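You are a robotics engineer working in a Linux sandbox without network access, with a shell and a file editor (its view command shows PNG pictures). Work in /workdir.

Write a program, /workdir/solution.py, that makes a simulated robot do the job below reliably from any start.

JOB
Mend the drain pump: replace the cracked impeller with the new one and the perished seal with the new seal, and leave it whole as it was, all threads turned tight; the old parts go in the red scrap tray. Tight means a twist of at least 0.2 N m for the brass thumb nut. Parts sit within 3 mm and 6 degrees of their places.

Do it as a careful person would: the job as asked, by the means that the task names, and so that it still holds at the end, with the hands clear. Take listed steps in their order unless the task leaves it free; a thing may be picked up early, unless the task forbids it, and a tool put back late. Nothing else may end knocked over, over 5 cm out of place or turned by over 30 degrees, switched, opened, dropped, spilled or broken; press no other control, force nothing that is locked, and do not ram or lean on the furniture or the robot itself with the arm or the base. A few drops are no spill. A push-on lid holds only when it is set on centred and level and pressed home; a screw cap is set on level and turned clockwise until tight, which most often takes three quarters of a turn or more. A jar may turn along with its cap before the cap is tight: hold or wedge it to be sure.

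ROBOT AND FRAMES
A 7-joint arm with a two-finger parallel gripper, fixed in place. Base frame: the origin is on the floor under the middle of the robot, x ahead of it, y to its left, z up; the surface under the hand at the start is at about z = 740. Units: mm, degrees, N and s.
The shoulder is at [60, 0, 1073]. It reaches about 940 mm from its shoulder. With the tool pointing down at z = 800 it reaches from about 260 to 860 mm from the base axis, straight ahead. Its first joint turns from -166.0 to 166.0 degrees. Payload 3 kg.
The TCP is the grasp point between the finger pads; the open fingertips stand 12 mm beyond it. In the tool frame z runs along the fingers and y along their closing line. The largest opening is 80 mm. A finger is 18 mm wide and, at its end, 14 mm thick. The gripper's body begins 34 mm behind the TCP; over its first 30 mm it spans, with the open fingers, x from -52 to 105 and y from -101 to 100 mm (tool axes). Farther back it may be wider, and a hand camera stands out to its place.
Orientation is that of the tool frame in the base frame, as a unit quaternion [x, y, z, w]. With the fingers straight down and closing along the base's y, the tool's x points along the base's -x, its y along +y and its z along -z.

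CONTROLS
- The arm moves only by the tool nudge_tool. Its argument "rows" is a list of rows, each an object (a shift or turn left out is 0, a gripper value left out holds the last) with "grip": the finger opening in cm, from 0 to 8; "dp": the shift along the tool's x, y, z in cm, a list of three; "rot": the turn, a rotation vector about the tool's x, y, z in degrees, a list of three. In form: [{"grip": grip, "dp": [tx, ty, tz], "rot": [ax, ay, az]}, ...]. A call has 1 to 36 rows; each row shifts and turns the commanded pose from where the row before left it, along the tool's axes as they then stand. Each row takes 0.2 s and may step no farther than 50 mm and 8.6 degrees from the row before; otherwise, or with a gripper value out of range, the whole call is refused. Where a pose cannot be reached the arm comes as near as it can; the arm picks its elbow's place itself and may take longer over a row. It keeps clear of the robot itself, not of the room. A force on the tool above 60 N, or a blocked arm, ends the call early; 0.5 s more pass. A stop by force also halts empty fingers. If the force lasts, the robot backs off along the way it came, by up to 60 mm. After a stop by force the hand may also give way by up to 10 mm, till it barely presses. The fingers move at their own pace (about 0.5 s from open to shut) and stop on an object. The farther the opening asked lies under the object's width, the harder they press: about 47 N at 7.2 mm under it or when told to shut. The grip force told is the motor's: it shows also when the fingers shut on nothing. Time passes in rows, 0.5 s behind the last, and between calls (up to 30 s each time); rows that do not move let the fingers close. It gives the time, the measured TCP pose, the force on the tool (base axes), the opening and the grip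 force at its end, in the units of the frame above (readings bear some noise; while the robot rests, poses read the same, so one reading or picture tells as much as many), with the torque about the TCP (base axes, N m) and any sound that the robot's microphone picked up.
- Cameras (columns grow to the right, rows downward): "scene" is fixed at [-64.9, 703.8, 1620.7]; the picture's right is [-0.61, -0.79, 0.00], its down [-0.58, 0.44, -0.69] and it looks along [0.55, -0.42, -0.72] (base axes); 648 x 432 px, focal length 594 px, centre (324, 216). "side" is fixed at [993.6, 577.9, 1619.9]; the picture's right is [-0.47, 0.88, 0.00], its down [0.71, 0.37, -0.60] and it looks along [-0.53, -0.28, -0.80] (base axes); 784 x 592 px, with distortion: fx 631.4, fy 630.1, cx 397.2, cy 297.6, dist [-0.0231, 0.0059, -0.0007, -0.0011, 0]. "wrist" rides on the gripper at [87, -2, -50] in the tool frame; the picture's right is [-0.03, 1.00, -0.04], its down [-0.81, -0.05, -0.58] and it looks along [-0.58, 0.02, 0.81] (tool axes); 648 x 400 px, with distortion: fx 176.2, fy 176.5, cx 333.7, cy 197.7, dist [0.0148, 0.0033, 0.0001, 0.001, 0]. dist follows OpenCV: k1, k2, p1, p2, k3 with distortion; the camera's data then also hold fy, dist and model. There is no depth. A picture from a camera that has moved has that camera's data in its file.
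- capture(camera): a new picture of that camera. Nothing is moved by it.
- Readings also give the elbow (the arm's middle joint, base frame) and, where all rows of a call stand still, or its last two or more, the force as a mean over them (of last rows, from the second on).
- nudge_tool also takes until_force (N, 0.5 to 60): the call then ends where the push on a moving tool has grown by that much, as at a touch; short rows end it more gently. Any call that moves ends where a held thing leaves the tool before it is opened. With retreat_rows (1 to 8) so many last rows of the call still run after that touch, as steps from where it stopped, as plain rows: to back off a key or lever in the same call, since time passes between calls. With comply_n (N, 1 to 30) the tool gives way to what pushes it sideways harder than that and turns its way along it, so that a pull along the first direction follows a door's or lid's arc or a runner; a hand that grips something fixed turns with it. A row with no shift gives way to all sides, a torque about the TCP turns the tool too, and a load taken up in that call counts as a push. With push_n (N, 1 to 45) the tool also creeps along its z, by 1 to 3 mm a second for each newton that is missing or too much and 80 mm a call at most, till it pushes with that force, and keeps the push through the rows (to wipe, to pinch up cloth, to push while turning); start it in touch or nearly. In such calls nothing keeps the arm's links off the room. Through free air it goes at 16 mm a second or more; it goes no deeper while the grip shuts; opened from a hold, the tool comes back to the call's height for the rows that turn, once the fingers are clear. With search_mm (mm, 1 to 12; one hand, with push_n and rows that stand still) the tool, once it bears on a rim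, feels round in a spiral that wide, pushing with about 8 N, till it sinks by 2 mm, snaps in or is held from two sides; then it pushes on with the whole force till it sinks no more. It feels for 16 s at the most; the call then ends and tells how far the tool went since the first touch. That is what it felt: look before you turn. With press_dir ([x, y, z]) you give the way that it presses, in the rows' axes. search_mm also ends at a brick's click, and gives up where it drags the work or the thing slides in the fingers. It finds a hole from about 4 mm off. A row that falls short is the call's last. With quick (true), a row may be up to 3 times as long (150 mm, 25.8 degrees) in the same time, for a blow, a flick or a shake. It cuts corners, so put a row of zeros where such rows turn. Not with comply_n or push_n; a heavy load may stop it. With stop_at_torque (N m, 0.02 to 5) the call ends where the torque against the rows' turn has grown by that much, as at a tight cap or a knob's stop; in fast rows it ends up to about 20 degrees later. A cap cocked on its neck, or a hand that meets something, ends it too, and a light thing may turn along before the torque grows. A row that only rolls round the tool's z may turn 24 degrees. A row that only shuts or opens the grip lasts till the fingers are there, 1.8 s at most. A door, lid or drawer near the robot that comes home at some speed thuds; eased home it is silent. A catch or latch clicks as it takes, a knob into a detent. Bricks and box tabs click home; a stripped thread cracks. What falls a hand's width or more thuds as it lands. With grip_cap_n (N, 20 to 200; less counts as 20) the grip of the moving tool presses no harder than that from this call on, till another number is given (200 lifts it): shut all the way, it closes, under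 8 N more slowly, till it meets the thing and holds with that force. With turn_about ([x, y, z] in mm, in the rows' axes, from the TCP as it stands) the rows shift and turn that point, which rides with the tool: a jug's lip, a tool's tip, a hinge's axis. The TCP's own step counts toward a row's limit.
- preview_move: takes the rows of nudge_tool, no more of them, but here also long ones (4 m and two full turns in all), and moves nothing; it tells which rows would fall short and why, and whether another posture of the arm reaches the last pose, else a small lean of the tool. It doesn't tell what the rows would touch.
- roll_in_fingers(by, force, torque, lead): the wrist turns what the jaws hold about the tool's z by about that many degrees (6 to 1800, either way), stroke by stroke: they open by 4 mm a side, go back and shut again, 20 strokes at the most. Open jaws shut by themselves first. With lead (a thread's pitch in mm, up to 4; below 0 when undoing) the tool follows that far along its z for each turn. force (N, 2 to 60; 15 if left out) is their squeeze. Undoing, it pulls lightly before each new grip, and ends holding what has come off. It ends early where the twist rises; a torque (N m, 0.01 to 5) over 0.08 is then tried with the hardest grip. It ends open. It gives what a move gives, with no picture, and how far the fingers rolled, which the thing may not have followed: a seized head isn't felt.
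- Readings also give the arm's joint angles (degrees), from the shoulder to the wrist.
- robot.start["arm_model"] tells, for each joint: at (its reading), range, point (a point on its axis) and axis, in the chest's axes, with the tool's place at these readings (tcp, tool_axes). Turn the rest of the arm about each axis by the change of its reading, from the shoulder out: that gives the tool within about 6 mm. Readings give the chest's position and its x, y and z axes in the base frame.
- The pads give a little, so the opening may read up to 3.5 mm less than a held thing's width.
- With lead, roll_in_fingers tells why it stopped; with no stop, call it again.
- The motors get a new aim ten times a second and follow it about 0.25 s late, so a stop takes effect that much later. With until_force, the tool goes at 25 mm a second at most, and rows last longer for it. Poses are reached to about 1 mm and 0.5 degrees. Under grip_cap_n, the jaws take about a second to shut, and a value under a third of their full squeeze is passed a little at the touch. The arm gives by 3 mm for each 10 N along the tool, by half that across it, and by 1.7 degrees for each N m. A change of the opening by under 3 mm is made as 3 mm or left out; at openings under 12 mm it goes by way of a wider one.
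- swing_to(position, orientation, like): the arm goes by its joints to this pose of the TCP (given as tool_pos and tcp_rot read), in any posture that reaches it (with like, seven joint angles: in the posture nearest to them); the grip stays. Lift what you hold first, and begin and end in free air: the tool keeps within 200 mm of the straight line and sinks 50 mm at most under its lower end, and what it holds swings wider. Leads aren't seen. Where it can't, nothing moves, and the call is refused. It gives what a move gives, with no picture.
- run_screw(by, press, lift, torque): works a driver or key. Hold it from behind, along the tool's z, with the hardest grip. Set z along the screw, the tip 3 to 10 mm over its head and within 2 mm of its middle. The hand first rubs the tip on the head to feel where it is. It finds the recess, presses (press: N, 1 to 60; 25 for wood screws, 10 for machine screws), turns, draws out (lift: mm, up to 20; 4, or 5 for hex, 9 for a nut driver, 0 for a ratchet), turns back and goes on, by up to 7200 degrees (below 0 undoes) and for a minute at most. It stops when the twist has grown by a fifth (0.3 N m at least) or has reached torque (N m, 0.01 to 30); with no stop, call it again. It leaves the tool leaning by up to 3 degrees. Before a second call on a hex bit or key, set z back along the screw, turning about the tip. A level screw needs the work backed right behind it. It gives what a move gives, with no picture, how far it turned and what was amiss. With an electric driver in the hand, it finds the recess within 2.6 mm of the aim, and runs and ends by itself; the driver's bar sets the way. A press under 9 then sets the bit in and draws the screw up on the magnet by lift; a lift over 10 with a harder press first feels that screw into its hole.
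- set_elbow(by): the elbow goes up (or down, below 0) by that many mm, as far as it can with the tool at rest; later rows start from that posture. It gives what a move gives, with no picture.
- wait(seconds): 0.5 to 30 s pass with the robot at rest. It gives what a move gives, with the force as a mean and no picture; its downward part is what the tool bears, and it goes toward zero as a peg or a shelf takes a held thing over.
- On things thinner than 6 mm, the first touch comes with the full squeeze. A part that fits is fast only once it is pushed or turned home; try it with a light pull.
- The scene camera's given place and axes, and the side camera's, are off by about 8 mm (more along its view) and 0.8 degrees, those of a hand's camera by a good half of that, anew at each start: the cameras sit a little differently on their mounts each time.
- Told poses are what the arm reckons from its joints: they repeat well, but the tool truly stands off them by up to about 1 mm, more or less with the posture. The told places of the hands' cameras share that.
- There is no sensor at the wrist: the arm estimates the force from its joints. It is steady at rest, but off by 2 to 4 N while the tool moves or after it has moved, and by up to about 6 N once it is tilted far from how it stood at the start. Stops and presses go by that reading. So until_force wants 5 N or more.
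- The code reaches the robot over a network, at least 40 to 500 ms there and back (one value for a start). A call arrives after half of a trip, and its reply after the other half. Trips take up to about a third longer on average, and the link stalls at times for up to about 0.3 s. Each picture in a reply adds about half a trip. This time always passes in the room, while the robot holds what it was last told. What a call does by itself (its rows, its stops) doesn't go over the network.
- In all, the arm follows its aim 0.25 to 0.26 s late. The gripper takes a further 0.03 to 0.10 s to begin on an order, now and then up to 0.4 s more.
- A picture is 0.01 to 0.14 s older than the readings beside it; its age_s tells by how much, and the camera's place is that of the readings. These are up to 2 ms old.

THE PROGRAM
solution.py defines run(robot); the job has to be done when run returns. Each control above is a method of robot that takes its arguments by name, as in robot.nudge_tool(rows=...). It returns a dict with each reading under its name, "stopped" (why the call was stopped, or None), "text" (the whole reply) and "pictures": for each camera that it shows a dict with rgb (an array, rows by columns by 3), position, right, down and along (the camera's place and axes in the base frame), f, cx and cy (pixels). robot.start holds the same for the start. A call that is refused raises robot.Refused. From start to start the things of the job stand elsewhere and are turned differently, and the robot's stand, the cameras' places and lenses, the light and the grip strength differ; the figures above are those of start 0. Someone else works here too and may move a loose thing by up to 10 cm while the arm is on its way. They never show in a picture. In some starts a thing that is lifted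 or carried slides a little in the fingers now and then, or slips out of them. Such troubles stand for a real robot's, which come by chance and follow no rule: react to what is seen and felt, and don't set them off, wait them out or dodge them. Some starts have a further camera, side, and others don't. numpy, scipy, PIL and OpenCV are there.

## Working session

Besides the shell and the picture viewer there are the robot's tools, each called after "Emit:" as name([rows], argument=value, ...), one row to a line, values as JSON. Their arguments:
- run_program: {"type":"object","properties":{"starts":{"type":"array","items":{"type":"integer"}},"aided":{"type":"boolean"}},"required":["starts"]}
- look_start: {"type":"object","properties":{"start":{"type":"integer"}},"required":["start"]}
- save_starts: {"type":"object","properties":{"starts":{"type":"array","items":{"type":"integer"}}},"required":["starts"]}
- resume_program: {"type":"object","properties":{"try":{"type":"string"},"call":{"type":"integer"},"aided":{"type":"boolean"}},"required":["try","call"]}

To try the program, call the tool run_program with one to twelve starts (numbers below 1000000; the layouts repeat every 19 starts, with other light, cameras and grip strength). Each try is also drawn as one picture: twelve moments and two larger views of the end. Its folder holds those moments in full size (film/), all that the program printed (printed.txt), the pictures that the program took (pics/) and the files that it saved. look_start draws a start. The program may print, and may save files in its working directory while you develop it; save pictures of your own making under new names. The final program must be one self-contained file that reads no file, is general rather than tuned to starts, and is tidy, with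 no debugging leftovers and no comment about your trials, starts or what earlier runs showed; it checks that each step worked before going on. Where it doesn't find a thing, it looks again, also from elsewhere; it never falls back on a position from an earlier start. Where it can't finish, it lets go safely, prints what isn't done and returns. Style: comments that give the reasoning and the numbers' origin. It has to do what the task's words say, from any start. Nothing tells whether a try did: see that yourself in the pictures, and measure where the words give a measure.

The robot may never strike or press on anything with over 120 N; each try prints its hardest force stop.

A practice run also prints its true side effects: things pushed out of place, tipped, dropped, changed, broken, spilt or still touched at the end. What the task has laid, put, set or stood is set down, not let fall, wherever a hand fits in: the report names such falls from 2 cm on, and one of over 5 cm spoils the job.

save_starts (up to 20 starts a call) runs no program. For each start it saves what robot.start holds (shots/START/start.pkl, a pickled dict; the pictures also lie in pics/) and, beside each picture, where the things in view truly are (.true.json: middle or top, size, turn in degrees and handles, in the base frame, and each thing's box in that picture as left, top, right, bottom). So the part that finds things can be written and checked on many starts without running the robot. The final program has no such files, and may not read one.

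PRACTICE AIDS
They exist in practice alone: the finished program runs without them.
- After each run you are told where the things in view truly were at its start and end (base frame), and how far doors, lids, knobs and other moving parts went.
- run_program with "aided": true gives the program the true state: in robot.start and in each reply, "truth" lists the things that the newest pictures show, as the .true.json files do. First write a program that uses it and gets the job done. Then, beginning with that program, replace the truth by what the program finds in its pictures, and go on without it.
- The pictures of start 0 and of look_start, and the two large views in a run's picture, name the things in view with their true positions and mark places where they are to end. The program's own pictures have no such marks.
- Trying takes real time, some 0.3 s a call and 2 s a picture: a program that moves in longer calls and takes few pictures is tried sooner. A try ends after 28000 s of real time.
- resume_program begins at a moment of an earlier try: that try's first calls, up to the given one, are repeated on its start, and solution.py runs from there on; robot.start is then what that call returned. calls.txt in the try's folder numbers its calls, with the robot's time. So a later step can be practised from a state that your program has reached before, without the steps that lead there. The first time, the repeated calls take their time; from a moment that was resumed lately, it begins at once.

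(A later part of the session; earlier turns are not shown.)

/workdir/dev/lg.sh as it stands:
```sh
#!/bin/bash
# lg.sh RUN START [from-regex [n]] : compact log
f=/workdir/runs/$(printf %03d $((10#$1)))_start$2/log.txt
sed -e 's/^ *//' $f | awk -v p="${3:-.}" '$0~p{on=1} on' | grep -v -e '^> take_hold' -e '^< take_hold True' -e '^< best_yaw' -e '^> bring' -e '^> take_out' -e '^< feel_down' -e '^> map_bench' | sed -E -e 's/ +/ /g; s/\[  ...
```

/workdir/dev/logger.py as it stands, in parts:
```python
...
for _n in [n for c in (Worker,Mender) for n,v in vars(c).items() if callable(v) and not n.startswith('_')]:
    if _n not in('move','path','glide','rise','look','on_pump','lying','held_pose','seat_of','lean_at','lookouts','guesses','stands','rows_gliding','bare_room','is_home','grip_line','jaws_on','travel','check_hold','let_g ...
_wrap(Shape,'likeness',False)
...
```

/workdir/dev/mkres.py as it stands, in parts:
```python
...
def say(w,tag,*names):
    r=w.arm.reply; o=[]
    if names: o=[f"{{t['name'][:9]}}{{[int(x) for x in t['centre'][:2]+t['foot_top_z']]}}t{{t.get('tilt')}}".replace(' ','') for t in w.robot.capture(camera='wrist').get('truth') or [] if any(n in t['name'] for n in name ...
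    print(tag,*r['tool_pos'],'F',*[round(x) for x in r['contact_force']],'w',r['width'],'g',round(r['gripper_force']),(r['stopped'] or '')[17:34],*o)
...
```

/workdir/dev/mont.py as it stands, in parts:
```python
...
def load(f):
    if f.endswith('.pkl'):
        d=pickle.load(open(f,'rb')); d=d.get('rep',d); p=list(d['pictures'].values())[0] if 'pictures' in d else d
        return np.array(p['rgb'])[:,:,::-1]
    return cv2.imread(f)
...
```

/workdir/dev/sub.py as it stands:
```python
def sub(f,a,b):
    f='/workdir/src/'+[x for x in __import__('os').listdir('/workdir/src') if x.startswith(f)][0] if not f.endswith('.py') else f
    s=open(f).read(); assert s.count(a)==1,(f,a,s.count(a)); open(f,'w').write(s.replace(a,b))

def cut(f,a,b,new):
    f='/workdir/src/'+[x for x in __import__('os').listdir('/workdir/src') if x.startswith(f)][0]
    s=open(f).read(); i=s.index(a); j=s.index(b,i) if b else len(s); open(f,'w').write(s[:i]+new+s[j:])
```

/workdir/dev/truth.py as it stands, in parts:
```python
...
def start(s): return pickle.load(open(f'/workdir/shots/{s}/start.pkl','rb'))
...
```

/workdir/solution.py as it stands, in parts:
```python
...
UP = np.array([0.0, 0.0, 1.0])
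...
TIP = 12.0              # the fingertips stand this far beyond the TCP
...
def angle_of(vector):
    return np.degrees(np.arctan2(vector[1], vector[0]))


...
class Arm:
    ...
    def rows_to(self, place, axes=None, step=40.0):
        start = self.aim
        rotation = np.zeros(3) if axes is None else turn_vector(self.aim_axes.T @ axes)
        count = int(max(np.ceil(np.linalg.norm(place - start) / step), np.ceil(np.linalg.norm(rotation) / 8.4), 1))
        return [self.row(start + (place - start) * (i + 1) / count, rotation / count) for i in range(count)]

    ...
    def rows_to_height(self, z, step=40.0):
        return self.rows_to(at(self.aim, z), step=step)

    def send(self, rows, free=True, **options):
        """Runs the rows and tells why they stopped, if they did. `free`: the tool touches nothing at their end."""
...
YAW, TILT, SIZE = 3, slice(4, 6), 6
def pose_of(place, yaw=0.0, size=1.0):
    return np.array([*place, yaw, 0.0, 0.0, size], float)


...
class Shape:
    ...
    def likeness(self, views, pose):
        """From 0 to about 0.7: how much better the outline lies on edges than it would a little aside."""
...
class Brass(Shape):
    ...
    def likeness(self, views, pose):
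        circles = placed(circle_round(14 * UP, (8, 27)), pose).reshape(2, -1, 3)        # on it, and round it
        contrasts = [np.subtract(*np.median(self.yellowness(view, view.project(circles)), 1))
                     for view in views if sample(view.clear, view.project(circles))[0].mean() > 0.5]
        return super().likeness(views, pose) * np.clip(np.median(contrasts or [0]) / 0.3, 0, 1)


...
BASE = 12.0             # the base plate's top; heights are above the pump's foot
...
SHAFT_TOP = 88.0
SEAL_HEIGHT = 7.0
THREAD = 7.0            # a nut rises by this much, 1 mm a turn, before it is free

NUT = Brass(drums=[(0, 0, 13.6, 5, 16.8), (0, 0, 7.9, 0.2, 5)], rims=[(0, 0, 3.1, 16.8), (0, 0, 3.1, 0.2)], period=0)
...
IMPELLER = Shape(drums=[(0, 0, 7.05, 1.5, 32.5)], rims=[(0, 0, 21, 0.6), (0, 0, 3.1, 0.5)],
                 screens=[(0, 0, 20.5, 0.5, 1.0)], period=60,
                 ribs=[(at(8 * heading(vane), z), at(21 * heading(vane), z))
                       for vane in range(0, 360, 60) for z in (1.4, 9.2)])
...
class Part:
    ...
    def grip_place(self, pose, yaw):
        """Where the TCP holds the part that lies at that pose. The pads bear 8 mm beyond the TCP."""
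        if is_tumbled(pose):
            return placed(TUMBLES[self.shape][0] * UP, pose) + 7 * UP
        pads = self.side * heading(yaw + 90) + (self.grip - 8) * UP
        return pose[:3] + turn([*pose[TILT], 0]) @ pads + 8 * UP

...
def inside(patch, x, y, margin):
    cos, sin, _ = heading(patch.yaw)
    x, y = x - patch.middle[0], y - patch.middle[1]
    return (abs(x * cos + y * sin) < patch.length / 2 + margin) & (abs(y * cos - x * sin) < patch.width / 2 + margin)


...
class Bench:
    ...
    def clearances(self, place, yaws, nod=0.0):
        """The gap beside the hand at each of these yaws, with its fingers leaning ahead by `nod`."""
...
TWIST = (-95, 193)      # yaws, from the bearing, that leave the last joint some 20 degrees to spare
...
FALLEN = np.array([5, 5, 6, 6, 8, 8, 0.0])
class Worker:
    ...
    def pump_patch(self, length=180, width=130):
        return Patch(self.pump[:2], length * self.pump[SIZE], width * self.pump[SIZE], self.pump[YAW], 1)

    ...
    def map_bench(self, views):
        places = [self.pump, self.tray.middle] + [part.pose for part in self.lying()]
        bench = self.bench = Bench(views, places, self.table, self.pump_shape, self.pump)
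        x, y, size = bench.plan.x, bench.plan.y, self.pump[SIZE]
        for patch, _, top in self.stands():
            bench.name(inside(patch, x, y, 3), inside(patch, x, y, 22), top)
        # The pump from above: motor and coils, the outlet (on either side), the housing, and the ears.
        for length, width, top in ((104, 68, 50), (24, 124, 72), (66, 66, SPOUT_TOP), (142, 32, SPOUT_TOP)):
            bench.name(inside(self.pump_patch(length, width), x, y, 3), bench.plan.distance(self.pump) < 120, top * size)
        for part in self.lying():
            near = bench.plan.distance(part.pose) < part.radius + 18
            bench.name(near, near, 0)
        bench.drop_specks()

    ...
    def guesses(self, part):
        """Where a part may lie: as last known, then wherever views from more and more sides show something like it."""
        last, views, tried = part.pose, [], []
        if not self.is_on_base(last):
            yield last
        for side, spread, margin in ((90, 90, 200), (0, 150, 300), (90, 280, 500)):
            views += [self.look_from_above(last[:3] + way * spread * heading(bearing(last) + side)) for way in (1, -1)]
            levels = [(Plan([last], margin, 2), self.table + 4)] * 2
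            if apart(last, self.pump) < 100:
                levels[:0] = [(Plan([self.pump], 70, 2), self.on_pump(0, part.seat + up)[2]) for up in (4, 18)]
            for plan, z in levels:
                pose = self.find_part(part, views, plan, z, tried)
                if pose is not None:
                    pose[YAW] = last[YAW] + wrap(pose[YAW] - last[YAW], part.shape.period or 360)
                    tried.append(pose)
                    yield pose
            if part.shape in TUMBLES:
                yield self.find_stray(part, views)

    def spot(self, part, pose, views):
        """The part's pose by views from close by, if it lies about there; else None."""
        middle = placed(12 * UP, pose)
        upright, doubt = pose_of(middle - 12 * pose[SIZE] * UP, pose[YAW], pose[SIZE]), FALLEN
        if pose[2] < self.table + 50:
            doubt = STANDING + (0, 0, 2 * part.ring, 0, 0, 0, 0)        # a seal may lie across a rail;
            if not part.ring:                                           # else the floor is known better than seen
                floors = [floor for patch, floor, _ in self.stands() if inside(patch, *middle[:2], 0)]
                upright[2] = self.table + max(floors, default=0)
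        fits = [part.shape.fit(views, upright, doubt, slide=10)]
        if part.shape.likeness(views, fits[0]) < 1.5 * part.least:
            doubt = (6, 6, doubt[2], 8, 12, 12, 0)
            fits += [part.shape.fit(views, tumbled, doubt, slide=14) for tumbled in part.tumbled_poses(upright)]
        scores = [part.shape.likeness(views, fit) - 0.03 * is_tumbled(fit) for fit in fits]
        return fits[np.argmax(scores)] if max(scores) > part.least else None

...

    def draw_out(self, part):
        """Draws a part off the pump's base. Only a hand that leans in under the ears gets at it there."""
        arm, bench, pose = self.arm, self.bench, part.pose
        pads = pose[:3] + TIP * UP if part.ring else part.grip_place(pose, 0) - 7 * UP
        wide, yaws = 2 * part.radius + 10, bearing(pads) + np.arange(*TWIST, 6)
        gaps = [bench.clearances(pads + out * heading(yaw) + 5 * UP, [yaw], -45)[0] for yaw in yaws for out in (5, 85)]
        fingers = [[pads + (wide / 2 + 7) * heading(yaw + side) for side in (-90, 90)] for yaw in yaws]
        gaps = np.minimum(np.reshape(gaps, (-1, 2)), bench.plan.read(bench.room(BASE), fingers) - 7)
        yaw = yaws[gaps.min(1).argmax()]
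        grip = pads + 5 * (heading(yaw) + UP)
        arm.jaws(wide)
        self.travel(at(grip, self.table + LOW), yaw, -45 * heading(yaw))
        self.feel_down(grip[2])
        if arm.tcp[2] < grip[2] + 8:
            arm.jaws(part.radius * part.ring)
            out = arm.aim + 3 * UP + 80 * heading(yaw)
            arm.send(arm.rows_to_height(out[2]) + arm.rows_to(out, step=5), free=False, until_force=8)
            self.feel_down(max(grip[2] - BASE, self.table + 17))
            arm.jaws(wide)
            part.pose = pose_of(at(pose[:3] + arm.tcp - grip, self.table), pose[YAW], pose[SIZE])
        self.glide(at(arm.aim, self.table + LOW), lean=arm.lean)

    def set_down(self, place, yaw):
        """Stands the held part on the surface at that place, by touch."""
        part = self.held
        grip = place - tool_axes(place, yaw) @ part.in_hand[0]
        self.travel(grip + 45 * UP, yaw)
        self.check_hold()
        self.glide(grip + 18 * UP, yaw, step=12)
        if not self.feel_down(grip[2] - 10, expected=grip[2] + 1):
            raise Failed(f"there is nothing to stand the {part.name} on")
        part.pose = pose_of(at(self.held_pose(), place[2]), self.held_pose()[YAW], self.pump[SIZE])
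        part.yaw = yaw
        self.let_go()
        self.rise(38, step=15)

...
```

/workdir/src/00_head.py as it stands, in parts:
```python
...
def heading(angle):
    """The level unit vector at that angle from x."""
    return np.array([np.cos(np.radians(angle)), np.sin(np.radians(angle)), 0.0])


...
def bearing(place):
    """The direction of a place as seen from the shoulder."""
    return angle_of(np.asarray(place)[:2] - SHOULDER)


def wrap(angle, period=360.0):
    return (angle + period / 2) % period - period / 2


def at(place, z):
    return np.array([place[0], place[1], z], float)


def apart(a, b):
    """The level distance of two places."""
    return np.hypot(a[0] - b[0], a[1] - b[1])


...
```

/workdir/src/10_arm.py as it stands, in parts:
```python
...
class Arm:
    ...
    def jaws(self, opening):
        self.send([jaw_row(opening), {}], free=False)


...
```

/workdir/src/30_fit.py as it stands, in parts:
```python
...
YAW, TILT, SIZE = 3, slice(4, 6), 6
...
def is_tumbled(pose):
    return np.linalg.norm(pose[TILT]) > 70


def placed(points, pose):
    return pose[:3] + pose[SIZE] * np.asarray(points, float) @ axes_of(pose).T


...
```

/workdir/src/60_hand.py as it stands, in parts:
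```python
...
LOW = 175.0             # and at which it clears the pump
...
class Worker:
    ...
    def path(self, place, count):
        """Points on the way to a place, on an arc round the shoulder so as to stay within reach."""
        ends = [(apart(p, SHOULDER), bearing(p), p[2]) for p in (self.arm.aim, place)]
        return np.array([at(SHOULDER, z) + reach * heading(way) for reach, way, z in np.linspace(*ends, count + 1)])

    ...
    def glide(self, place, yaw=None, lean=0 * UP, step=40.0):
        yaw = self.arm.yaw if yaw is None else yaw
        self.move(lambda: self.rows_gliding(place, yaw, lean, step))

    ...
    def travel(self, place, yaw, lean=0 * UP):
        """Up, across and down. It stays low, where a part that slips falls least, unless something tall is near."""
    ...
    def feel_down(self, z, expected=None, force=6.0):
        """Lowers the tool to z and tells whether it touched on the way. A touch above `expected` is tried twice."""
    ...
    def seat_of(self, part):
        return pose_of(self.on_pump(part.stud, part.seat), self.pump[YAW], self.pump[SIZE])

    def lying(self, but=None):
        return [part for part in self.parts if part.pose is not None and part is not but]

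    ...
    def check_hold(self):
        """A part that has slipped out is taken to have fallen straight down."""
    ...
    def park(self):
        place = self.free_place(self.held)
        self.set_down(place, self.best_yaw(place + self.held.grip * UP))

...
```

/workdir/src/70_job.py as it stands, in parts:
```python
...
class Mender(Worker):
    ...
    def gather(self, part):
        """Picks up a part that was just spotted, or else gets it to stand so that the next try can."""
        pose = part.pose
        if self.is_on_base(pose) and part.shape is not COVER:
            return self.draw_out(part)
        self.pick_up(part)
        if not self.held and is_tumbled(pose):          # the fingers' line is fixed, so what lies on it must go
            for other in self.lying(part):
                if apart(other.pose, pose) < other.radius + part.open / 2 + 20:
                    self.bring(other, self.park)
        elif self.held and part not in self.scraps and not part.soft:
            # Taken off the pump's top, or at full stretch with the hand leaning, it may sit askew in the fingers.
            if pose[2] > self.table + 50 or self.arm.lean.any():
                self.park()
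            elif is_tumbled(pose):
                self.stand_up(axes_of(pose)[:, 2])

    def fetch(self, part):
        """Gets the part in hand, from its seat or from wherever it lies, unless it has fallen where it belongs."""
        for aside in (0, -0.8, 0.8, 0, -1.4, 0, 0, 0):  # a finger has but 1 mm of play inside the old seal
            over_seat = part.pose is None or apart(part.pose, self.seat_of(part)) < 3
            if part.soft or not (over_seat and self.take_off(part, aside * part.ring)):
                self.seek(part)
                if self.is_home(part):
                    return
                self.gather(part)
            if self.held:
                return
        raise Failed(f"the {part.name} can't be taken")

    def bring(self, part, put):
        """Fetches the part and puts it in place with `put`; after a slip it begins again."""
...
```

```bash
cd /workdir && T=1 W=230 dev/lg.sh 38 12 . 1500 | grep -e '^> stand_up' -e '^< spot' -e '^< find' -e '^> pick' -e '^> draw' -e ' v0.*\(b-nut\|n-imp\)' -e '^!' -e '^> fetch' -e '^> park' -e 'hold False' | sed -E 's/T:(d-pump|p-seal|c-impeller|s-board)[^ ]* ?//g; s/\.0,/,/g' | head -90
```

```text
> fetch thumb nut
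#3 v001 T:b-nut[392,355,744,761.0]y153t0
< spot [391.71 355.85 743.89 189.52]
> pick_up thumb nut
> fetch thumb nut
< find_part [502.71 192.27 848.27 -0. -0.34 0.98 1.01]
< find_part [423.25 320.5 741.63 0.]
< spot [422.97 320.73 761.06 -0.05 178.01 0.49 1.01]
< spot [422.94 320.68 761.06 1.03 177.9 -0.51 1.01]
> pick_up thumb nut
> stand_up [-0. -0.04 -1. ]
#48 v008 T:b-nut[585,-254,738,779.0]y-118t90
< spot [593.76 -258.44 757.83 240. -44.16 -76.97 1.01]
#51 v009 T:b-nut[585,-254,738,779.0]y-118t90
< spot [593.85 -258.22 757.83 240.03 -43.55 -78.3 1.01]
> pick_up thumb nut
> stand_up [-0.87 0.49 0.01]
#73 v010 T:b-nut[587,-263,744,761.0]y-164t0
< spot [587.37 -262.87 743.89 0.]
> pick_up thumb nut
#79 v011 T:b-nut[587,-263,769,786.0]y-163t0
> park
> fetch new impeller
#87 v012 T:n-impeller[549,-170,744,779.0]y-83t0
< spot [550.22 -169.43 743.89 36.45]
> pick_up new impeller
> fetch new impeller
< find_part [501.83 183.04 818.3 8.3 -0.53 2.62 1.01]
< spot [501.86 183.08 815.98 13.34 0.01 -0.06 1.01]
> pick_up new impeller
> park
< spot [381.66 376.04 743.89 14.74]
> pick_up new impeller
> park
> fetch thumb nut
#132 v019 T:b-nut[602,361,744,761.0]y17t0
< spot [601.48 361.26 743.89 403.42]
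> pick_up thumb nut
> fetch thumb nut
< find_part [620.28 97.6 744.39 -6.04]
#150 v023 T:n-impeller[635,116,724,791.0]y116t118 T:b-nut[620,97,744,761.0]y-163t0
< spot [620.44 97.04 743.89 353.96]
> pick_up thumb nut
#163 v024 T:n-impeller[635,116,724,791.0]y117t118 T:b-nut[620,97,744,761.0]y-163t0
< spot [620.3 96.92 743.89 353.96]
> pick_up thumb nut
#176 v025 T:n-impeller[637,116,724,791.0]y117t118 T:b-nut[620,97,744,761.0]y-163t0
< spot [620.52 96.81 743.89 353.96]
> pick_up thumb nut
#189 v026 T:n-impeller[639,117,724,791.0]y117t118 T:b-nut[620,97,744,761.0]y-163t0
< spot [620.68 96.87 743.89 353.96]
> pick_up thumb nut
#202 v027 T:n-impeller[639,118,724,791.0]y117t118 T:b-nut[620,97,744,761.0]y-163t0
< spot [620.61 97.11 743.89 353.96]
> pick_up thumb nut
#215 v028 T:n-impeller[640,118,724,791.0]y116t118 T:b-nut[620,97,744,761.0]y-163t0
< spot [620.71 97.05 743.89 353.96]
> pick_up thumb nut
#228 v029 T:n-impeller[636,115,724,791.0]y113t118 T:b-nut[620,97,744,761.0]y-163t0
< spot [620.56 96.7 743.89 353.96]
> pick_up thumb nut
#241 v030 T:n-impeller[636,115,724,791.0]y113t118 T:b-nut[620,97,744,761.0]y-163t0
< spot [620.52 96.71 743.89 353.96]
> pick_up thumb nut
! fetch Failed("the thumb nut can't be taken")
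```

```bash
cd /workdir && python3 - <<'E'
import sys; sys.path.insert(0,'dev')
from sub import *
sub('70','''        if not self.held and is_tumbled(pose):          # the fingers' line is fixed, so what lies on it must go
            for other in self.lying(part):
                if apart(other.pose, pose) < other.radius + part.open / 2 + 20:
                    self.bring(other, self.park)
        elif self.held and part not in''','''        if not self.held:               # next time from another side, and with its neighbours out of the way
            part.yaw = bearing(pose) + (self.arm.yaw - bearing(pose) + 70) % 180
            for other in self.lying(part):
                if apart(other.pose, pose) < other.radius + part.open / 2 + 20 and not other.ring:
                    self.bring(other, self.scrap if other in self.scraps else self.park)
        elif part not in''')
E
cat > dev/x1.py <<'E'
def put(w,x,y,way):
    arm=w.arm; to=at(placed((x,y,0),w.pump),w.table+LOW); yaw=bearing(to)+wrap(w.pump[YAW]+way-bearing(to)-45)+45
    w.travel(to,yaw,-45*heading(yaw)); w.feel_down(w.table+29); arm.jaws(45); w.glide(at(arm.aim,to[2]),lean=arm.lean); w.glide(arm.aim); arm.jaws(0)
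    try: w.check_hold()
    except Lost: pass
def exp(w,robot):
    arm=w.arm; w.old_impeller.pose=w.seat_of(w.old_impeller)
    for part,name,x,y,way in ((w.nuts[0],'nut',66,36,45),(w.new_impeller,'new imp',-64,44,135),(w.nuts[1],'nut',66,-38,-10)):
        try:
            w.fetch(part); put(w,x,y,way); say(w,'dropped',name)
            w.fetch(part); say(w,'got',name); w.park()
        except Failed as e: print(e)
E
python3 dev/mkres.py runs/032_start12 open_pump dev/x1.py && python3 -c "import solution"
```

```text
(no output)
```

Emit:
resume_program(try="032_start12", call=139, aided=true)

```text
start 12: the program ran to its end; ended at 1519 s after 596 calls; force stops 0; side effects: none; picture: runs/039_start12/film.png
truly, at the start (base frame, mm): drain pump middle [501.0, 182.0, 800.0], turned -46.0 degrees; new impeller middle [549.0, -170.0, 762.0], turned -83.0 degrees; new seal middle [552.0, -50.0, 760.0], turned -106.0 degrees; pump cover middle [501.0, 182.0, 852.0], turned -46.0 degrees; brass thumb nut middle [462.0, 222.0, 847.0], turned -46.0 degrees; brass thumb nut middle [539.0, 142.0, 847.0], turned -46.0 degrees; perished seal middle [501.0, 182.0, 829.0], turned -46.0 degrees; pump scrap top [513.0, 480.0, 748.0], turned -92.0 degrees; spares board middle [505.0, -37.0, 750.0], turned -106.0 degrees
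truly, at the end (base frame, mm): drain pump middle [505.0, 176.0, 800.0], turned -45.0 degrees; new impeller middle [483.0, 62.0, 759.0], turned -149.0 degrees; new seal middle [552.0, -50.0, 760.0], turned -106.0 degrees; pump cover middle [721.0, -39.0, 764.0], turned -73.0 degrees; brass thumb nut middle [481.0, 247.0, 773.0], turned 48.0 degrees; brass thumb nut middle [456.0, 195.0, 767.0], turned -88.0 degrees; cracked impeller middle [462.0, 460.0, 766.0], turned 7.0 degrees; perished seal middle [506.0, 175.0, 829.0], turned -45.0 degrees; pump scrap top [513.0, 481.0, 748.0], turned -92.0 degrees; red scrap tray middle [513.0, 481.0, 756.0], turned -92.0 degrees; spares board middle [505.0, -37.0, 750.0], turned -106.0 degrees; rice box middle [804.0, 211.0, 839.0], turned -153.0 degrees
dropped 429.9 205.9 918.9 F 2 1 -2 w 0.0 g 49  brassthu[602,361,744,761]t0 brassthu[450,205,758,775]t0
the thumb nut can't be taken
dropped 514.8 105.1 917.6 F 1 -2 1 w 0.0 g 45  newimpel[483,62,726,791]t125
the thumb nut can't be taken
dropped 483.6 257.8 918.7 F 2 1 0 w 0.0 g 49  brassthu[481,247,752,794]t90 brassthu[456,195,758,775]t0
the thumb nut can't be taken
```

```bash
cd /workdir && T=1 W=260 dev/lg.sh 39 12 . 75 | sed -n '18,75p' | grep -v -e '^L' | sed -E 's/T:(d-pump|p-seal|c-impeller|s-board)[^ ]* ?//g; s/\.0,/,/g; s/Tz [^ ]* //' | cut -c1-140; T=1 W=230 dev/lg.sh 39 12 . 5000 | grep -e '^> stand_up' -e '^< spot' -e '^> pick' -e '^> draw' -e '^!' -e '^> fetch' -e '^> park'  | sed -E 's/\.[0-9]+//g' | tr '\n' ' ' | cut -c1-2500
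```

```text
< spot [391.8 355.86 743.89 189.52]
> gather thumb nut
> is_on_base [391.8 355.86 743.89 189.52]
> pump_patch
< pump_patch ([501.97 182.63],181.85,131.34,133.85,1)
< is_on_base False
> pick_up thumb nut
#4 t320.0 n2 [391.7,356.6,800.0] [0. 0. 66.8] F [-0.1,1.7,1.1] w 42.3 g 0.0 
> settle [391.8 355.86 789.71] M 0.50
#5 t320.9 n1 [391.3,356.3,789.9] [0. 0. 66.8] F [0.4,1,2.3] w 42.3 g 0.0 
#6 t322.2 n3 [391.5,355.8,789.9] [0. 0. 66.8] F [0.2,0.9,1.7] w 42.3 g 0.1 
> feel_down 763.56
#7 t325.0 n11 u6 [392.1,355.8,763.1] [0. 0. 66.7] F [0.6,0.7,1.7] w 42.3 g 0.0 
#8 t326.3 n2 [392.1,355.9,763.2] [0. 0. 66.8] F [0.8,0.6,1.6] w 28.2 g 64.4 
in_hand ([0.15 -0. 19.31],122.65)
#9 t328.0 n5 [391.5,355.9,788.4] [0. 0. 66.8] F [1.6,0.7,1.0] w 28.2 g 64.0 
#10 t333.3 n23 [430.3,206,919.0] [0.3 45.3 179. ] F [-0.3,1.9,1.3] w 28.2 g 64.2 
> feel_down 772.89
#11 t341.2 n36 u6 [429.5,206.3,830.4] [0.3 45.2 179.1] F [1.4,0.6,1.7] w 28.2 g 64.2 
#12 t346.4 n23 u6 [430.5,206.2,778.4] [0.3 45.2 179. ] F [1.5,1,1.4] w 28.2 g 64.1 STOP in row 23: touch
#13 t347.6 n3 u6 [430.4,206.3,778.4] [0.3 45.2 179. ] F [1.6,0.9,2.2] w 28.2 g 63.6 STOP in row 3: touch
#14 t348.9 n2 [430.3,206.2,778.4] [0.3 45.2 179. ] F [1.4,1,1.5] w 45.2 g 0.1 
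#15 t350.6 n4 [430.1,205.8,918.9] [0.1 44.8 179.1] F [0.6,1.3,0.0] w 45.2 g 0.1 
#16 t353.7 n6 [429.5,206.2,918.8] [0.3 0.2 179.3] F [1.8,1.1,-2.0] w 45.2 g 0.0 
#17 t355.0 n2 [429.9,205.9,918.9] [-0.1 -0.1 179.2] F [1.6,1.2,-1.5] w 0.0 g 49.3 
#18 v002 T:b-nut[450,205,758,775.0]y-90t0
> fetch thumb nut
> seek thumb nut
> is_on_base [430.01 205.94 743.89 301.65]
> pump_patch
< pump_patch ([501.97 182.63],181.85,131.34,133.85,1)
< is_on_base True
> look_from_above [386.25 284.58 743.89]
#19 t361.3 n26 [452.6,343.1,1093.6] [0.2 28.1 41.1] F [0.8,0.3,0.1] w 0.0 g 49.2 
#20 t362.8 n2 [452.6,343.1,1093.6] [0.2 28.1 41.1] F [0.8,0.2,0.2] w 79.7 g 0.0 
#21 v003
> look_from_above [473.78 127.3 743.89]
#22 t365.3 n8 [558,152.9,1094.6] [0.1 28. 17. ] F [0.7,1.1,1.0] w 79.7 g 0.1 
#23 v004
> find_part thumb nut 2v . 841.89 ()
< find_part [460.09 196.26 837.23 0.29 0.87 1.87 1.01]
> is_on_base [460.09 196.26 837.23 360.29 0.87 1.87 1.01]
< is_on_base False
#24 t369.7 n15 [461.2,196.9,894.9] [0.1 0. -45.9] F [0.9,-0.3,0.2] w 79.7 g 0.0 
#25 t370.9 n2 [460.8,196.5,894.5] [0.1 0. -45.9] F [0.7,-0.5,0.1] w 49.6 g 0.0 
#26 v005 T:b-nut[450,205,758,775.0]y-90t0 
> spot thumb nut [460.09 196.26 837.23 360.29 0.87 1.87 1.01] 1v
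> fetch thumb nut < spot [391 355 743 189] > pick_up thumb nut > fetch thumb nut < spot [450 205 755 360.] > draw_out thumb nut < spot [451 205 755 359] > draw_out thumb nut < spot [451 205 755 359] > draw_out thumb nut < spot [505 200 863 329 63 -54 1] < spot [451 205 755 360.] > draw_out thumb nut < spot [451 206 755 359] > draw_out thumb nut < spot [451 206. 755 359] > draw_out thumb nut < spot [451 205 755 359] > draw_out thumb nut < spot [451 205 755 359] > draw_out thumb nut ! fetch Failed("the thumb nut can't be taken") > fetch new impeller < spot [550 -168 743 36] > pick_up new impeller > fetch new impeller < spot [471 202 848 87 6 115 1] < spot [505 177 835 -105 -3 1 1] > pick_up new impeller > fetch cracked impeller < spot [463. 461 747 187.] < spot [508 180 836 -109 3 3 1] > pick_up new impeller < spot [504 183 836 -112 1 3 1] > pick_up new impeller < spot [493 193 842 29 88 58 1] < spot [492 195. 845 32 88 62 1] > pick_up new impeller > fetch thumb nut < spot [450 205 755 359] > draw_out thumb nut < spot [451 205 755 359] > draw_out thumb nut < spot [451 205 755 359] > draw_out thumb nut < spot [451 205 755 359] > draw_out thumb nut < spot [450 205 755 359] > draw_out thumb nut < spot [451 205 755 359] > draw_out thumb nut < spot [451 205 755 359] > draw_out thumb nut < spot [450 205 755 359] > draw_out thumb nut ! fetch Failed("the thumb nut can't be taken") ! bring Failed("the thumb nut can't be taken") ! gather Failed("the thumb nut can't be taken") ! fetch Failed("the thumb nut can't be taken") > fetch thumb nut < spot [601 361 743 403] > pick_up thumb nut > fetch thumb nut < spot [490 241 769 239 -47 -74 1] < spot [490 241 769 239 -50 -76 1] < spot [487 238 769 217 -66 -59 1] > draw_out thumb nut < spot [490 240 769 240 -51 -76 1] < spot [487 238 769 209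 -61 -66 1] < spot [487 238 769 209 -62 -66 1] > draw_out thumb nut < spot [490 240 769 239 -51 -76 1] < spot [490 240 769 239 -51 -76 1] < spot [490 240 769 239 -51 -75 1] > draw_out thumb nut < spot [490 240 769 240 -52 -76 1] < spot [490 240 769 240 -52 -75 1] < spot [488 239 769 209 -61 -64 1] > draw_out thumb nut < spot [490 241 769 239 -49 -74 1] < spot [490 240 769 239 -53 -76 1] < spot [489 239 769 209 -57 -73 1] > draw_out thumb nut < spot [490 240 769 239 -50 -76 1] < spot [490 240 769 239 -51 -76 1] < spot [490 240 769 240 -52 -75 1] > draw_out thumb nut < spot [490 240 769 240 -51 -77 1] < spot [490 240 769 240 -52 -76 1] < spot [489 240 769 209 -55 -71 1] > draw_out thumb nut <
```

```bash
cd /workdir && sed -i "s/'hover','ground'/'hover','is_on_base','pump_patch','follow_stud','gather'/" dev/logger.py; for k in 1 17; do grep -A14 '> draw_out' runs/039_start12/log.txt | awk -v k=$k '/> draw_out/{n++} n==k' | grep -v -e pump_patch -e is_on_b | sed -E 's/ +/ /g; s/ q .*(STOP)/ \1/; s/ q -?[0-9.]+ -?[0-9.]+//; s/Tz [^ ]* //' | cut -c1-150; done
```

```text
 > draw_out thumb nut
 #33 t380.6 n2 [450.3, 205.1, 879.1] [ 0.1 0. -23.7] F [0.1, 0.0, 1.0] w 39.8 g 0.1 
 #34 t386.7 n27 [446.8, 207.8, 918.8] [ 0.2 45. 148.9] F [0.1, 1.4, -1.4] w 39.8 g 0.1 
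 > feel_down 773.56
 #35 t391.8 n36 {'until_force': 6.0} [447.0, 207.8, 868.9] [ 0.1 44.9 148.9] F [1.0, 0.6, 1.1] w 39.8 g 0.1 STOP in row 22: touch
 #36 t393.0 n36 {'until_force': 6.0} [447.0, 208.1, 868.7] [ 0.1 44.9 148.9] F [-2.2, 1.3, 6.8] w 39.8 g 0.0 STOP in row 2: touch
 < feel_down True
 #37 t394.1 n2 [446.5, 207.9, 918.5] [ 0.1 44.9 148.9] F [0.7, 1.1, 0.1] w 39.8 g 0.2 
 > seek thumb nut
 > look_from_above [409.03 285.04 755.89]
 #38 t399.6 n24 [476.8, 341.1, 1093.5] [-0.2 27.7 39.3] F [1.2, 0.2, 0.3] w 39.8 g 0.1 
--
 > draw_out thumb nut
 #445 t1199.9 n2 [481.3, 247.3, 878.9] [ 0. 0. -64.5] F [0.6, 2.2, -1.6] w 38.9 g 0.1 
 #446 t1206.1 n27 [478.9, 252.1, 919.2] [ 0. 45.1 109.3] F [2.3, 2.2, -0.2] w 38.9 g 0.1 
 > feel_down 774.93
 #447 t1214.1 n36 {'until_force': 6.0} [478.8, 251.7, 829.6] [ 0. 45.1 109.4] F [0.7, 0.5, -0.6] w 38.9 g 0.1 
 #448 t1215.4 n22 {'until_force': 6.0} [478.7, 251.8, 828.3] [ 0. 45.1 109.3] F [1.0, 1.6, -1.3] w 38.9 g 0.1 STOP in row 3: touch
 #449 t1216.6 n22 {'until_force': 6.0} [478.6, 252.3, 827.8] [ 0. 45.1 109.3] F [0.0, 1.6, -1.9] w 38.9 g 0.3 STOP in row 3: touch
 < feel_down True
 #450 t1217.9 n3 [478.5, 251.9, 919.6] [ 0. 45. 109.4] F [-0.1, 2.0, -1.4] w 38.9 g 0.0 
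 > seek thumb nut
 > look_from_above [443.88 317.05 769.83]
--
```

View /workdir/runs/039_start12/film.png

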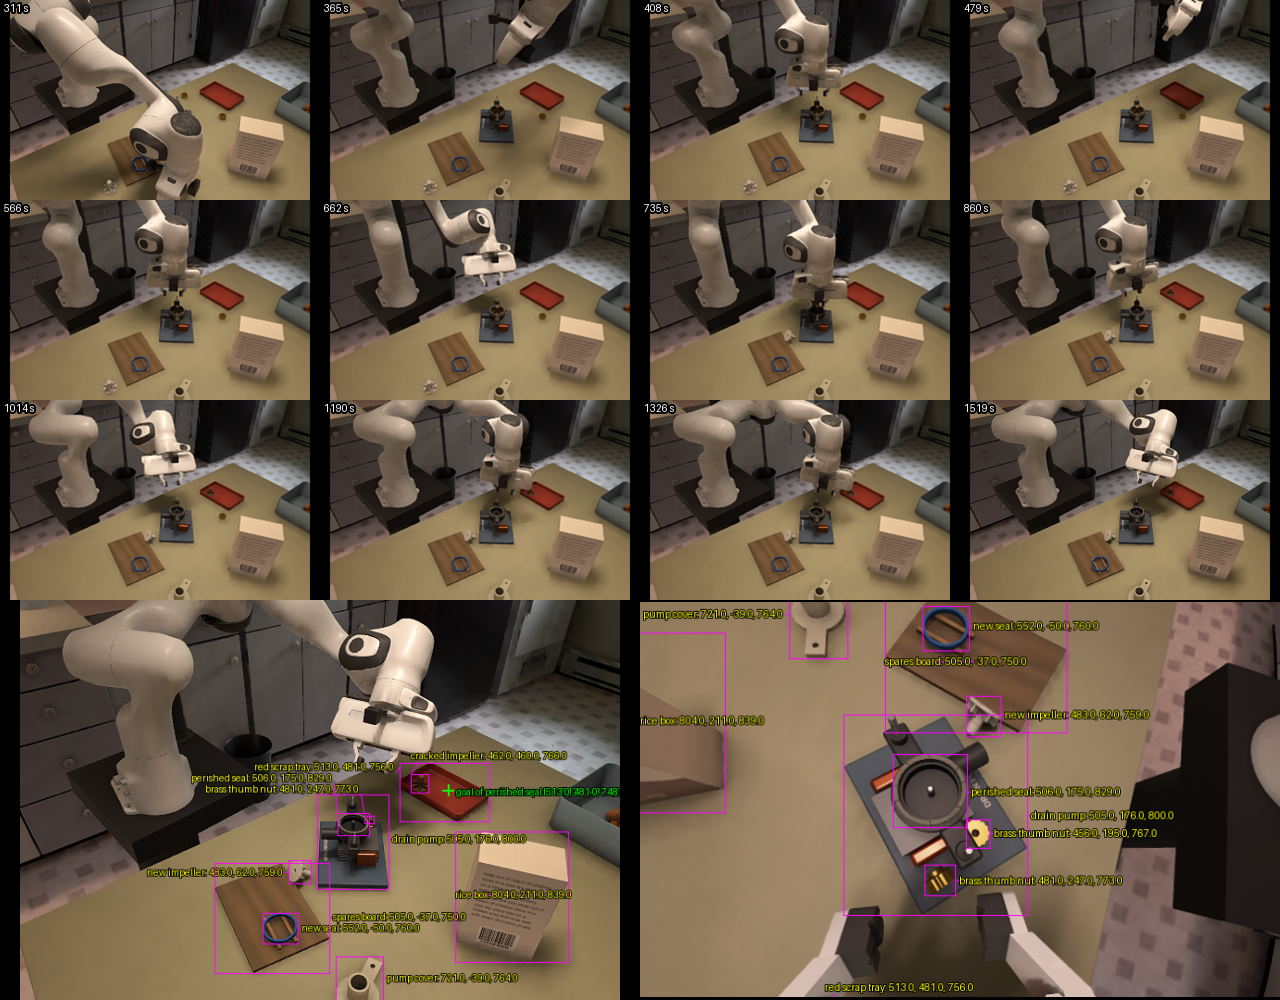

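```bash
cd /workdir && python3 - <<'E'
import sys; sys.path.insert(0,'dev')
from sub import *
cut('60','    def draw_out(','    def set_down(','''    def draw_out(self, part):
        """Draws a part off the pump's base. Only a hand that slides in under the ears, leaning, gets at it there."""
        arm, pose = self.arm, part.pose
        pads = pose[:3] + TIP * UP if part.ring else part.grip_place(pose, 0) - 7 * UP
        wide = 2 * part.radius + 8

        def room(yaw):
            way, across = heading(yaw), heading(yaw + 90)
            tips = np.array([pads - 9 * way + side * (wide / 2 + out) * across for side in (-1, 1) for out in (0, 14)])
            gap = min(self.bench.clearances(pads + out * way + 5 * UP, [yaw], -45)[0] for out in (5, 45, 85))
            return (min(gap, 10) - 10 * inside(self.pump_patch(*MOTOR), tips[:, 0], tips[:, 1], 0).sum()
                    + 8 * way @ heading(angle_of(pose - self.pump)) - 15 * (abs(yaw - (part.yaw or 1e3)) < 20))

        yaw = part.yaw = max(bearing(pads) + np.arange(*TWIST, 8), key=room)
        grip, out = pads + 5 * (heading(yaw) + UP), 80 * heading(yaw)
        arm.jaws(wide)
        self.travel(at(grip + out, self.table + LOW), yaw, -45 * heading(yaw))
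        if not self.feel_down(grip[2]):
            arm.send(arm.rows_to(grip, step=4), free=False, until_force=7)
            arm.jaws(part.radius * part.ring)
            if part.ring or arm.opening > 5:
                part.pose, part.yaw = pose_of(at(pose[:3] + out, self.table), pose[YAW], pose[SIZE]), None
            arm.send(arm.rows_to_height(grip[2] + 2) + arm.rows_to(arm.aim + out, step=5), free=False, until_force=9)
            self.feel_down(max(grip[2] - BASE, self.table + 17))
            arm.jaws(wide)
            self.glide(at(grip + out, grip[2] + 5), lean=arm.lean, step=10)
        self.glide(at(arm.aim, self.table + LOW), lean=arm.lean)

''')
sub('60','((104, 68, 50), (24','((*MOTOR, 50), (24')
sub('35','''SEAL_HEIGHT = 7.0
''','''SEAL_HEIGHT = 7.0
MOTOR = (104.0, 68.0)   # its length, with the coils, and its width
''')
sub('60','levels[:0] = [','levels += [')
sub('60','''        if part.shape.likeness(views, fits[0]) < 1.5 * part.least:
''','''        # The pump's top is full of round edges: only a nut, which has its colour too, is told there in any pose.
        among_rings = doubt is FALLEN and part.shape is IMPELLER
        if part.shape.likeness(views, fits[0]) < 1.5 * part.least and not among_rings:
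''')
sub('60','if max(scores) > part.least else None','if max(scores) > part.least + 0.08 * among_rings else None')
E
grep -B2 '< spot \[50[458]' runs/039_start12/log.txt | grep ' L ' | awk '{print $NF}' | tr '\n' ' '
sed -i 's/; w.old_impeller.pose=w.seat_of(w.old_impeller)//; s/(w.new_impeller,.new imp.,-64,44,135),//' dev/x1.py; sed -i 's/for aside in (0, -0.8, 0.8, 0, -1.4, 0, 0, 0)/for aside in (0, -0.8, 0.8, 0, -1.4, 0, 0, 0)/' src/70_job.py; python3 dev/mkres.py runs/032_start12 open_pump dev/x1.py && sed -i 's/for aside in (0, -0.8, 0.8, 0, -1.4, 0, 0, 0)/for aside in (0,0,0,0)/' solution.py && python3 -c "import solution"
```

```text
0.40 0.15 
```

Emit:
resume_program(try="032_start12", call=139, aided=true)

```text
start 12: the program ran to its end; ended at 676 s after 177 calls; force stops 0; side effects: none; picture: runs/040_start12/film.png
truly, at the start (base frame, mm): drain pump middle [501.0, 182.0, 800.0], turned -46.0 degrees; new impeller middle [549.0, -170.0, 762.0], turned -83.0 degrees; new seal middle [552.0, -50.0, 760.0], turned -106.0 degrees; pump cover middle [501.0, 182.0, 852.0], turned -46.0 degrees; brass thumb nut middle [462.0, 222.0, 847.0], turned -46.0 degrees; brass thumb nut middle [539.0, 142.0, 847.0], turned -46.0 degrees; perished seal middle [501.0, 182.0, 829.0], turned -46.0 degrees; pump scrap top [513.0, 480.0, 748.0], turned -92.0 degrees; spares board middle [505.0, -37.0, 750.0], turned -106.0 degrees
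truly, at the end (base frame, mm): drain pump middle [502.0, 182.0, 800.0], turned -46.0 degrees; new impeller middle [549.0, -170.0, 762.0], turned -83.0 degrees; new seal middle [552.0, -50.0, 760.0], turned -106.0 degrees; pump cover middle [721.0, -39.0, 764.0], turned -73.0 degrees; brass thumb nut middle [596.0, -284.0, 753.0], turned 142.0 degrees; brass thumb nut middle [377.0, 376.0, 753.0], turned -91.0 degrees; cracked impeller middle [502.0, 182.0, 833.0], turned -46.0 degrees; perished seal middle [502.0, 183.0, 829.0], turned -46.0 degrees; pump scrap top [515.0, 486.0, 748.0], turned -95.0 degrees; spares board middle [505.0, -37.0, 750.0], turned -106.0 degrees
dropped 430.3 206.0 918.5 F 0 1 1 w 0.0 g 49  brassthu[602,361,744,761]t0 brassthu[452,203,758,775]t0
got 378.6 236.7 788.7 F 1 2 1 w 28.2 g 64  brassthu[602,361,744,761]t0 brassthu[379,237,769,786]t0
dropped 483.8 257.7 918.6 F -1 0 0 w 0.0 g 44  brassthu[469,268,754,791]t93 brassthu[377,376,744,761]t0
the thumb nut can't be taken
```

```bash
cd /workdir; T=1 W=260 dev/lg.sh 40 12 . 5000 | grep -e '^> stand_up' -e '^< spot' -e '^> pick' -e '^> draw' -e '^!' -e '^> fetch' -e '^> park' -e 'T:b-nut' -e STOP | sed -E 's/T:(d-pump|p-seal|c-impeller|s-board)[^ ]* ?//g; s/\.[0-9]+//g; s/ t[0-9]+ n[0-9]+//; s/Tz.*STOP.*:/S/' | sed -n '4,80p' | cut -c1-90
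```

```text
> pick_up thumb nut
#11 u6 [430,205,778] [0 44 178] F [-0,0,1] S touch
#12 u6 [430,205,778] [0 44 178] F [0,-0,3] S touch
#17 v002 T:b-nut[452,203,758,775]y-89t0
> fetch thumb nut
#25 v005 T:b-nut[452,203,758,775]y-89t0 
< spot [452 203 755 359]
> draw_out thumb nut
#39 v006 T:b-nut[378,236,744,761]y-89t0
< spot [378 236 743 359]
> pick_up thumb nut
#46 v007 T:b-nut[379,237,769,786]y-89t0
> park
#49 u6 [376,376,764] [0 -0 -25] F [0,0,0] S touch
> fetch thumb nut
#54 v008 T:b-nut[602,361,744,761]y17t0
< spot [601 361 743 403]
> pick_up thumb nut
#61 u6 [482,258,837] [0 44 123] F [-1,2,0] S touch
#62 u6 [482,258,837] [0 44 124. ] F [-3,1,2] S touch
#67 v009 T:b-nut[469,268,754,791]y21t93
> fetch thumb nut
#75 v012 T:b-nut[469,268,754,791]y21t93
< spot [473 259 769 210. -77 -47 1]
#78 v013 T:b-nut[469,268,754,791]y21t93
< spot [473 259 769 209 -76 -46 1]
> draw_out thumb nut
#92 v014 T:b-nut[448,347,743,775]y33t90
< spot [453 339 757 209 -75 -47 1]
#97 v015 T:b-nut[448,347,743,775]y33t90
< spot [453 340 757 211 -72 -46 1]
> pick_up thumb nut
> stand_up [-0 0 0]
#104 u6 [580,-258,765] [-0 -0 -26] F [-0,0,1] S touch
< spot [559 -332 757 269 -7 -88 1]
< spot [559 -332 757 271 -6 -88 1]
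#135 v022 T:b-nut[550,-333,744,774]y-94t90
< spot [559 -332 757 270 -6 -88 1]
> pick_up thumb nut
#145 u6 [557,-317,783] [-1 -0. -0] F [1,-0,-0] S touch
#146 u6 [557,-317,783] [-1 -0. -0] F [1,0,0] S touch
#149 v023 T:b-nut[549,-335,742,776]y86t90
< spot [559 -335 757 270 -4 -88 1]
#152 v024 T:b-nut[549,-335,742,776]y86t90
< spot [559 -335 757 270 -5 -88 1]
> pick_up thumb nut
> stand_up [-1. 0 0]
#166 u6 [577,-281,765] [-0 -0 -28. ] F [1,-0,0] S touch
! fetch Failed("the thumb nut can't be taken")
```

```bash
cd /workdir && W=135 T=1 dev/lg.sh 40 12 '#104 ' 200 | grep -v -e '^L ' -e '^> feel' | sed -E 's/Tz [^ ]* //; s/ g [0-9.]+//' | awk '/#104 /,/#116 /; /#135 /,/#148 /'
```

```text
#104 t565.6 n14 u6 [580.7,-258.8,765.3] [-0.2 -0.2 -26.3] F [-0.6,0.2,1.2] w 28.1 STOP in row 13: touch
#105 t566.8 n2 [580.7,-258.8,765.3] [-0.2 -0.2 -26.3] F [-0.7,0.1,1.4] w 42.0 
#106 t567.6 n1 [580.2,-259.3,791.5] [-0.2 -0.2 -26.3] F [-0.5,0.0,0.0] w 42.0 
#107 t569.9 n7 [584.8,-259.8,790.6] [-0.1 40.5 -26.3] F [1.6,0.0,1.7] w 42.0 
#108 t572.0 n13 u6 [585.6,-259.0,777.3] [-0.1 40.2 -26.3] F [1.0,-0.4,1.8] w 42.0 
#109 t573.2 n2 [585.5,-259.3,777.6] [-0.1 40.3 -26. ] F [1.3,-1.9,1.1] w 0.0 
#110 t574.2 n1 [582.0,-257.4,806.7] [-0.1 40.3 -26. ] F [1.6,-0.5,0.3] w 0.0 
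#111 t576.8 n9 [576.3,-254.6,800.7] [-0.2 -28.4 -25.5] F [0.4,0.4,0.4] w 0.0 
#112 t580.0 n13 u6 [579.1,-256.3,769.1] [-0.2 -28.3 -25.5] F [0.4,-0.9,0.7] w 0.0 
#113 t581.3 n2 [579.0,-256.5,768.7] [-0.1 -28.3 -25.9] F [-0.2,0.1,0.8] w 41.8 
#114 t582.4 n2 [574.2,-253.0,823.4] [-0.1 -28.3 -25.9] F [-0.9,1.1,2.5] w 41.8 
#115 t583.6 n3 [574.6,-253.7,823.3] [-0.4 -4.7 -26.1] F [0.9,0.2,0.0] w 41.8 
> seek thumb nut
#116 t584.8 n2 [579.7,-257.4,806.4] [-0.8 -3.9 -15.8] F [0.3,0.1,1.3] w 41.8 
#135 v022 T:b-nut[550.0,-333.0,744.0,774.0]y-94t90
> spot thumb nut [559.24 -332.59 757.83 271.97 -6.85 -88.47 1.01] 3v
< spot [559.24 -332.68 757.83 270.6 -6.93 -88.49 1.01]
> pick_up thumb nut
#136 t614.9 n2 [577.5,-277.8,809.2] [-2.6 -0.8 3.9] F [-0.3,0.3,0.3] w 41.8 
> settle [548.16 -331.81 793.15] M 0.50
#137 t615.9 n2 [573.2,-287.0,799.3] [-2.7 -0.5 3.9] F [1.3,0.8,0.1] w 41.8 
#138 t617.2 n3 [569.5,-293.7,799.4] [-2.8 -0.4 3. ] F [-0.2,2.1,-0.1] w 41.8 
#139 t618.5 n3 [566.8,-299.0,799.1] [-2.8 -0.4 2.2] F [1.2,2.5,-1.3] w 41.8 
#140 t619.7 n3 [564.2,-303.8,797.9] [-2.4 0. 1.7] F [1.6,1.9,-0.4] w 41.8 
#141 t621.0 n3 [562.0,-308.2,798.2] [-2.1 -0.4 0.9] F [2.7,0.3,1.2] w 41.8 
#142 t622.3 n3 [560.5,-310.8,797.0] [-2.1 -0.3 0.3] F [1.7,0.2,0.7] w 41.8 
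#143 t623.5 n3 [558.6,-314.2,796.9] [-1.7 -0. -0.1] F [1.7,1.7,0.7] w 41.8 
#144 t624.8 n3 [557.2,-315.8,796.4] [-1.7 -0. -0.6] F [1.2,0.4,0.2] w 41.8 
#145 t627.1 n12 u6 [557.0,-317.6,783.4] [-1.8 -0. -0.5] F [1.4,-0.6,-0.4] w 41.8 STOP in row 8: touch
#146 t628.3 n8 u6 [557.9,-317.1,783.4] [-1.8 -0. -0.5] F [1.0,0.2,0.7] w 41.8 STOP in row 3: touch
> seek thumb nut
#147 t629.4 n1 [555.8,-318.7,803.1] [-1.4 -0.3 -1.9] F [0.2,1.2,0.3] w 41.8 
#148 t630.7 n2 [555.7,-318.6,803.0] [-1.4 -0.3 -2.1] F [0.5,1.4,0.4] w 50.0 
```

```bash
cd /workdir && python3 - <<'E'
import pickle,glob
for n in (1,6,8,12,14,15,16,17,20,22,23,24):
    d=pickle.load(open(f'/workdir/runs/040_start12/v{n:03d}.pkl','rb'))['last']; print(n,d['tool_pos'],d['joint angles'],d['elbow'])
    if n in(22,): print(d['text'][:900]); print(d.keys())
s=pickle.load(open('/workdir/shots/0/start.pkl','rb')); m=s['arm_model']; print([j['range'] for j in m['joints']] if 'joints' in m else m)
E
```

```text
1 [392.1, 356.8, 800.1] [-7.8, 33.9, 49.0, 135.0, -52.3, 32.3, 16.5] [287.9, 32.1, 1305.1]
6 [378.9, 235.9, 802.0] [-15.1, 18.0, 42.7, 153.0, -43.1, 18.2, 91.3] [224.9, 13.9, 1354.8]
8 [601.7, 360.8, 801.2] [-110.8, -49.1, 140.6, 100.7, 42.1, 46.0, 0.0] [209.0, 244.0, 1232.1]
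12 [466.7, 271.7, 878.6] [-73.3, -29.8, 109.7, 136.8, 45.0, 41.6, 63.8] [82.1, 196.1, 1333.0]
14 [450.6, 336.3, 801.4] [-82.7, -40.1, 127.6, 129.1, 56.0, 38.1, 57.3] [94.1, 248.1, 1282.0]
15 [447.6, 348.9, 803.1] [-99.7, -29.9, 145.2, 130.3, 35.8, 29.3, -105.5] [143.0, 205.0, 1313.0]
16 [579.6, -257.4, 806.5] [-137.4, -76.7, 104.8, 116.5, 87.2, 68.2, -56.1] [343.9, 153.1, 1124.9]
17 [667.4, -186.3, 1101.5] [-158.0, -61.9, 94.0, 59.9, 53.1, 121.0, -25.5] [352.1, 28.8, 1217.1]
20 [594.1, -250.8, 803.1] [-139.1, -76.7, 105.3, 112.7, 84.9, 70.1, -60.3] [348.0, 144.9, 1124.0]
22 [577.5, -277.8, 809.2] [-140.9, -75.5, 105.4, 113.8, 82.5, 67.7, -75.3] [352.1, 134.2, 1131.0]
time: 612.2
tool_pos: [577.5, -277.8, 809.2]
tcp_rot: [-0.034, 0.999, -0.022, 0.008]
contact_force: [-0.3, 0.5, 0.3]
mean force: [-0.33, 0.45, 0.32]
torque: [0.0, -0.09, -0.15]
width: 50.0
gripper_force: 0.1
joint angles: [-140.9, -75.5, 105.4, 113.8, 82.5, 67.7, -75.3]
elbow: [352.1, 134.2, 1131.0]
joints allow a turn about the tool's z of: [190.0, -130.0]
chest position: [0.1, 0.1, 1072.9]
chest axes: [[1.0, 0.0, 0.0], [0.0, 1.0, 0.0], [0.0, 0.0, 1.0]]
dict_keys(['stopped', 'text', 'time', 'tool_pos', 'tcp_rot', 'contact_force', 'mean force', 'torque', 'width', 'gripper_force', 'joint angles', 'elbow', "joints allow a turn about the tool's z of", 'chest position', 'chest axes', 'truth'])
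23 [555.7, -318.6, 803.0] [-146.6, -76.2, 105.7, 112.4, 82.7, 69.1, -73.7] [364.0, 105.9, 1125.9]
24 [555.0, -323.6, 803.1] [-147.4, -76.2, 105.8, 111.8, 82.3, 69.4, -75.3] [366.0, 100.7, 1125.9]
{'at': [11.32, -37.43, 2.31, 144.35, 1.52, 73.06, 12.81], 'range': [[-164.0, 164.0], [-99.0, 99.0], [-164.0, 164.0], [6.0, 174.0], [-164.0, 164.0], [-33.0, 179.0], [-209.0, 119.0]], 'point': [[60.0, 0.0, 0.0], [60.0, 0.0, 0.0], [-128.3, -37.7, 250.9], [-64.8, -21.6, 301.0], [316.5, 66.7, 268.0], [316.5, 66.7, 268.0], [402.3, 86.1, 161.0]], 'axis': [[0.0, 0.0, 1.0], [-0.1963, 0.9805, 0.0], [-0.596, -0.1193, 0.7941], [-0.2275, 0.9735, -0.0245], [0.9331, 0.2107, -0.2914], [-0.22, 0.9755, 0.0009], [-0.0001, 0.0009, -1.0]], 'slides': [False, False, False, False, False, False, False], 'tcp': [402.3, 86.2, 61.0], 'tool_axes': [[-1.0, 0.0018, 0.0001], [0.0018, 1.0, 0.0009], [-0.0001, 0.0009, -1.0]]}
```

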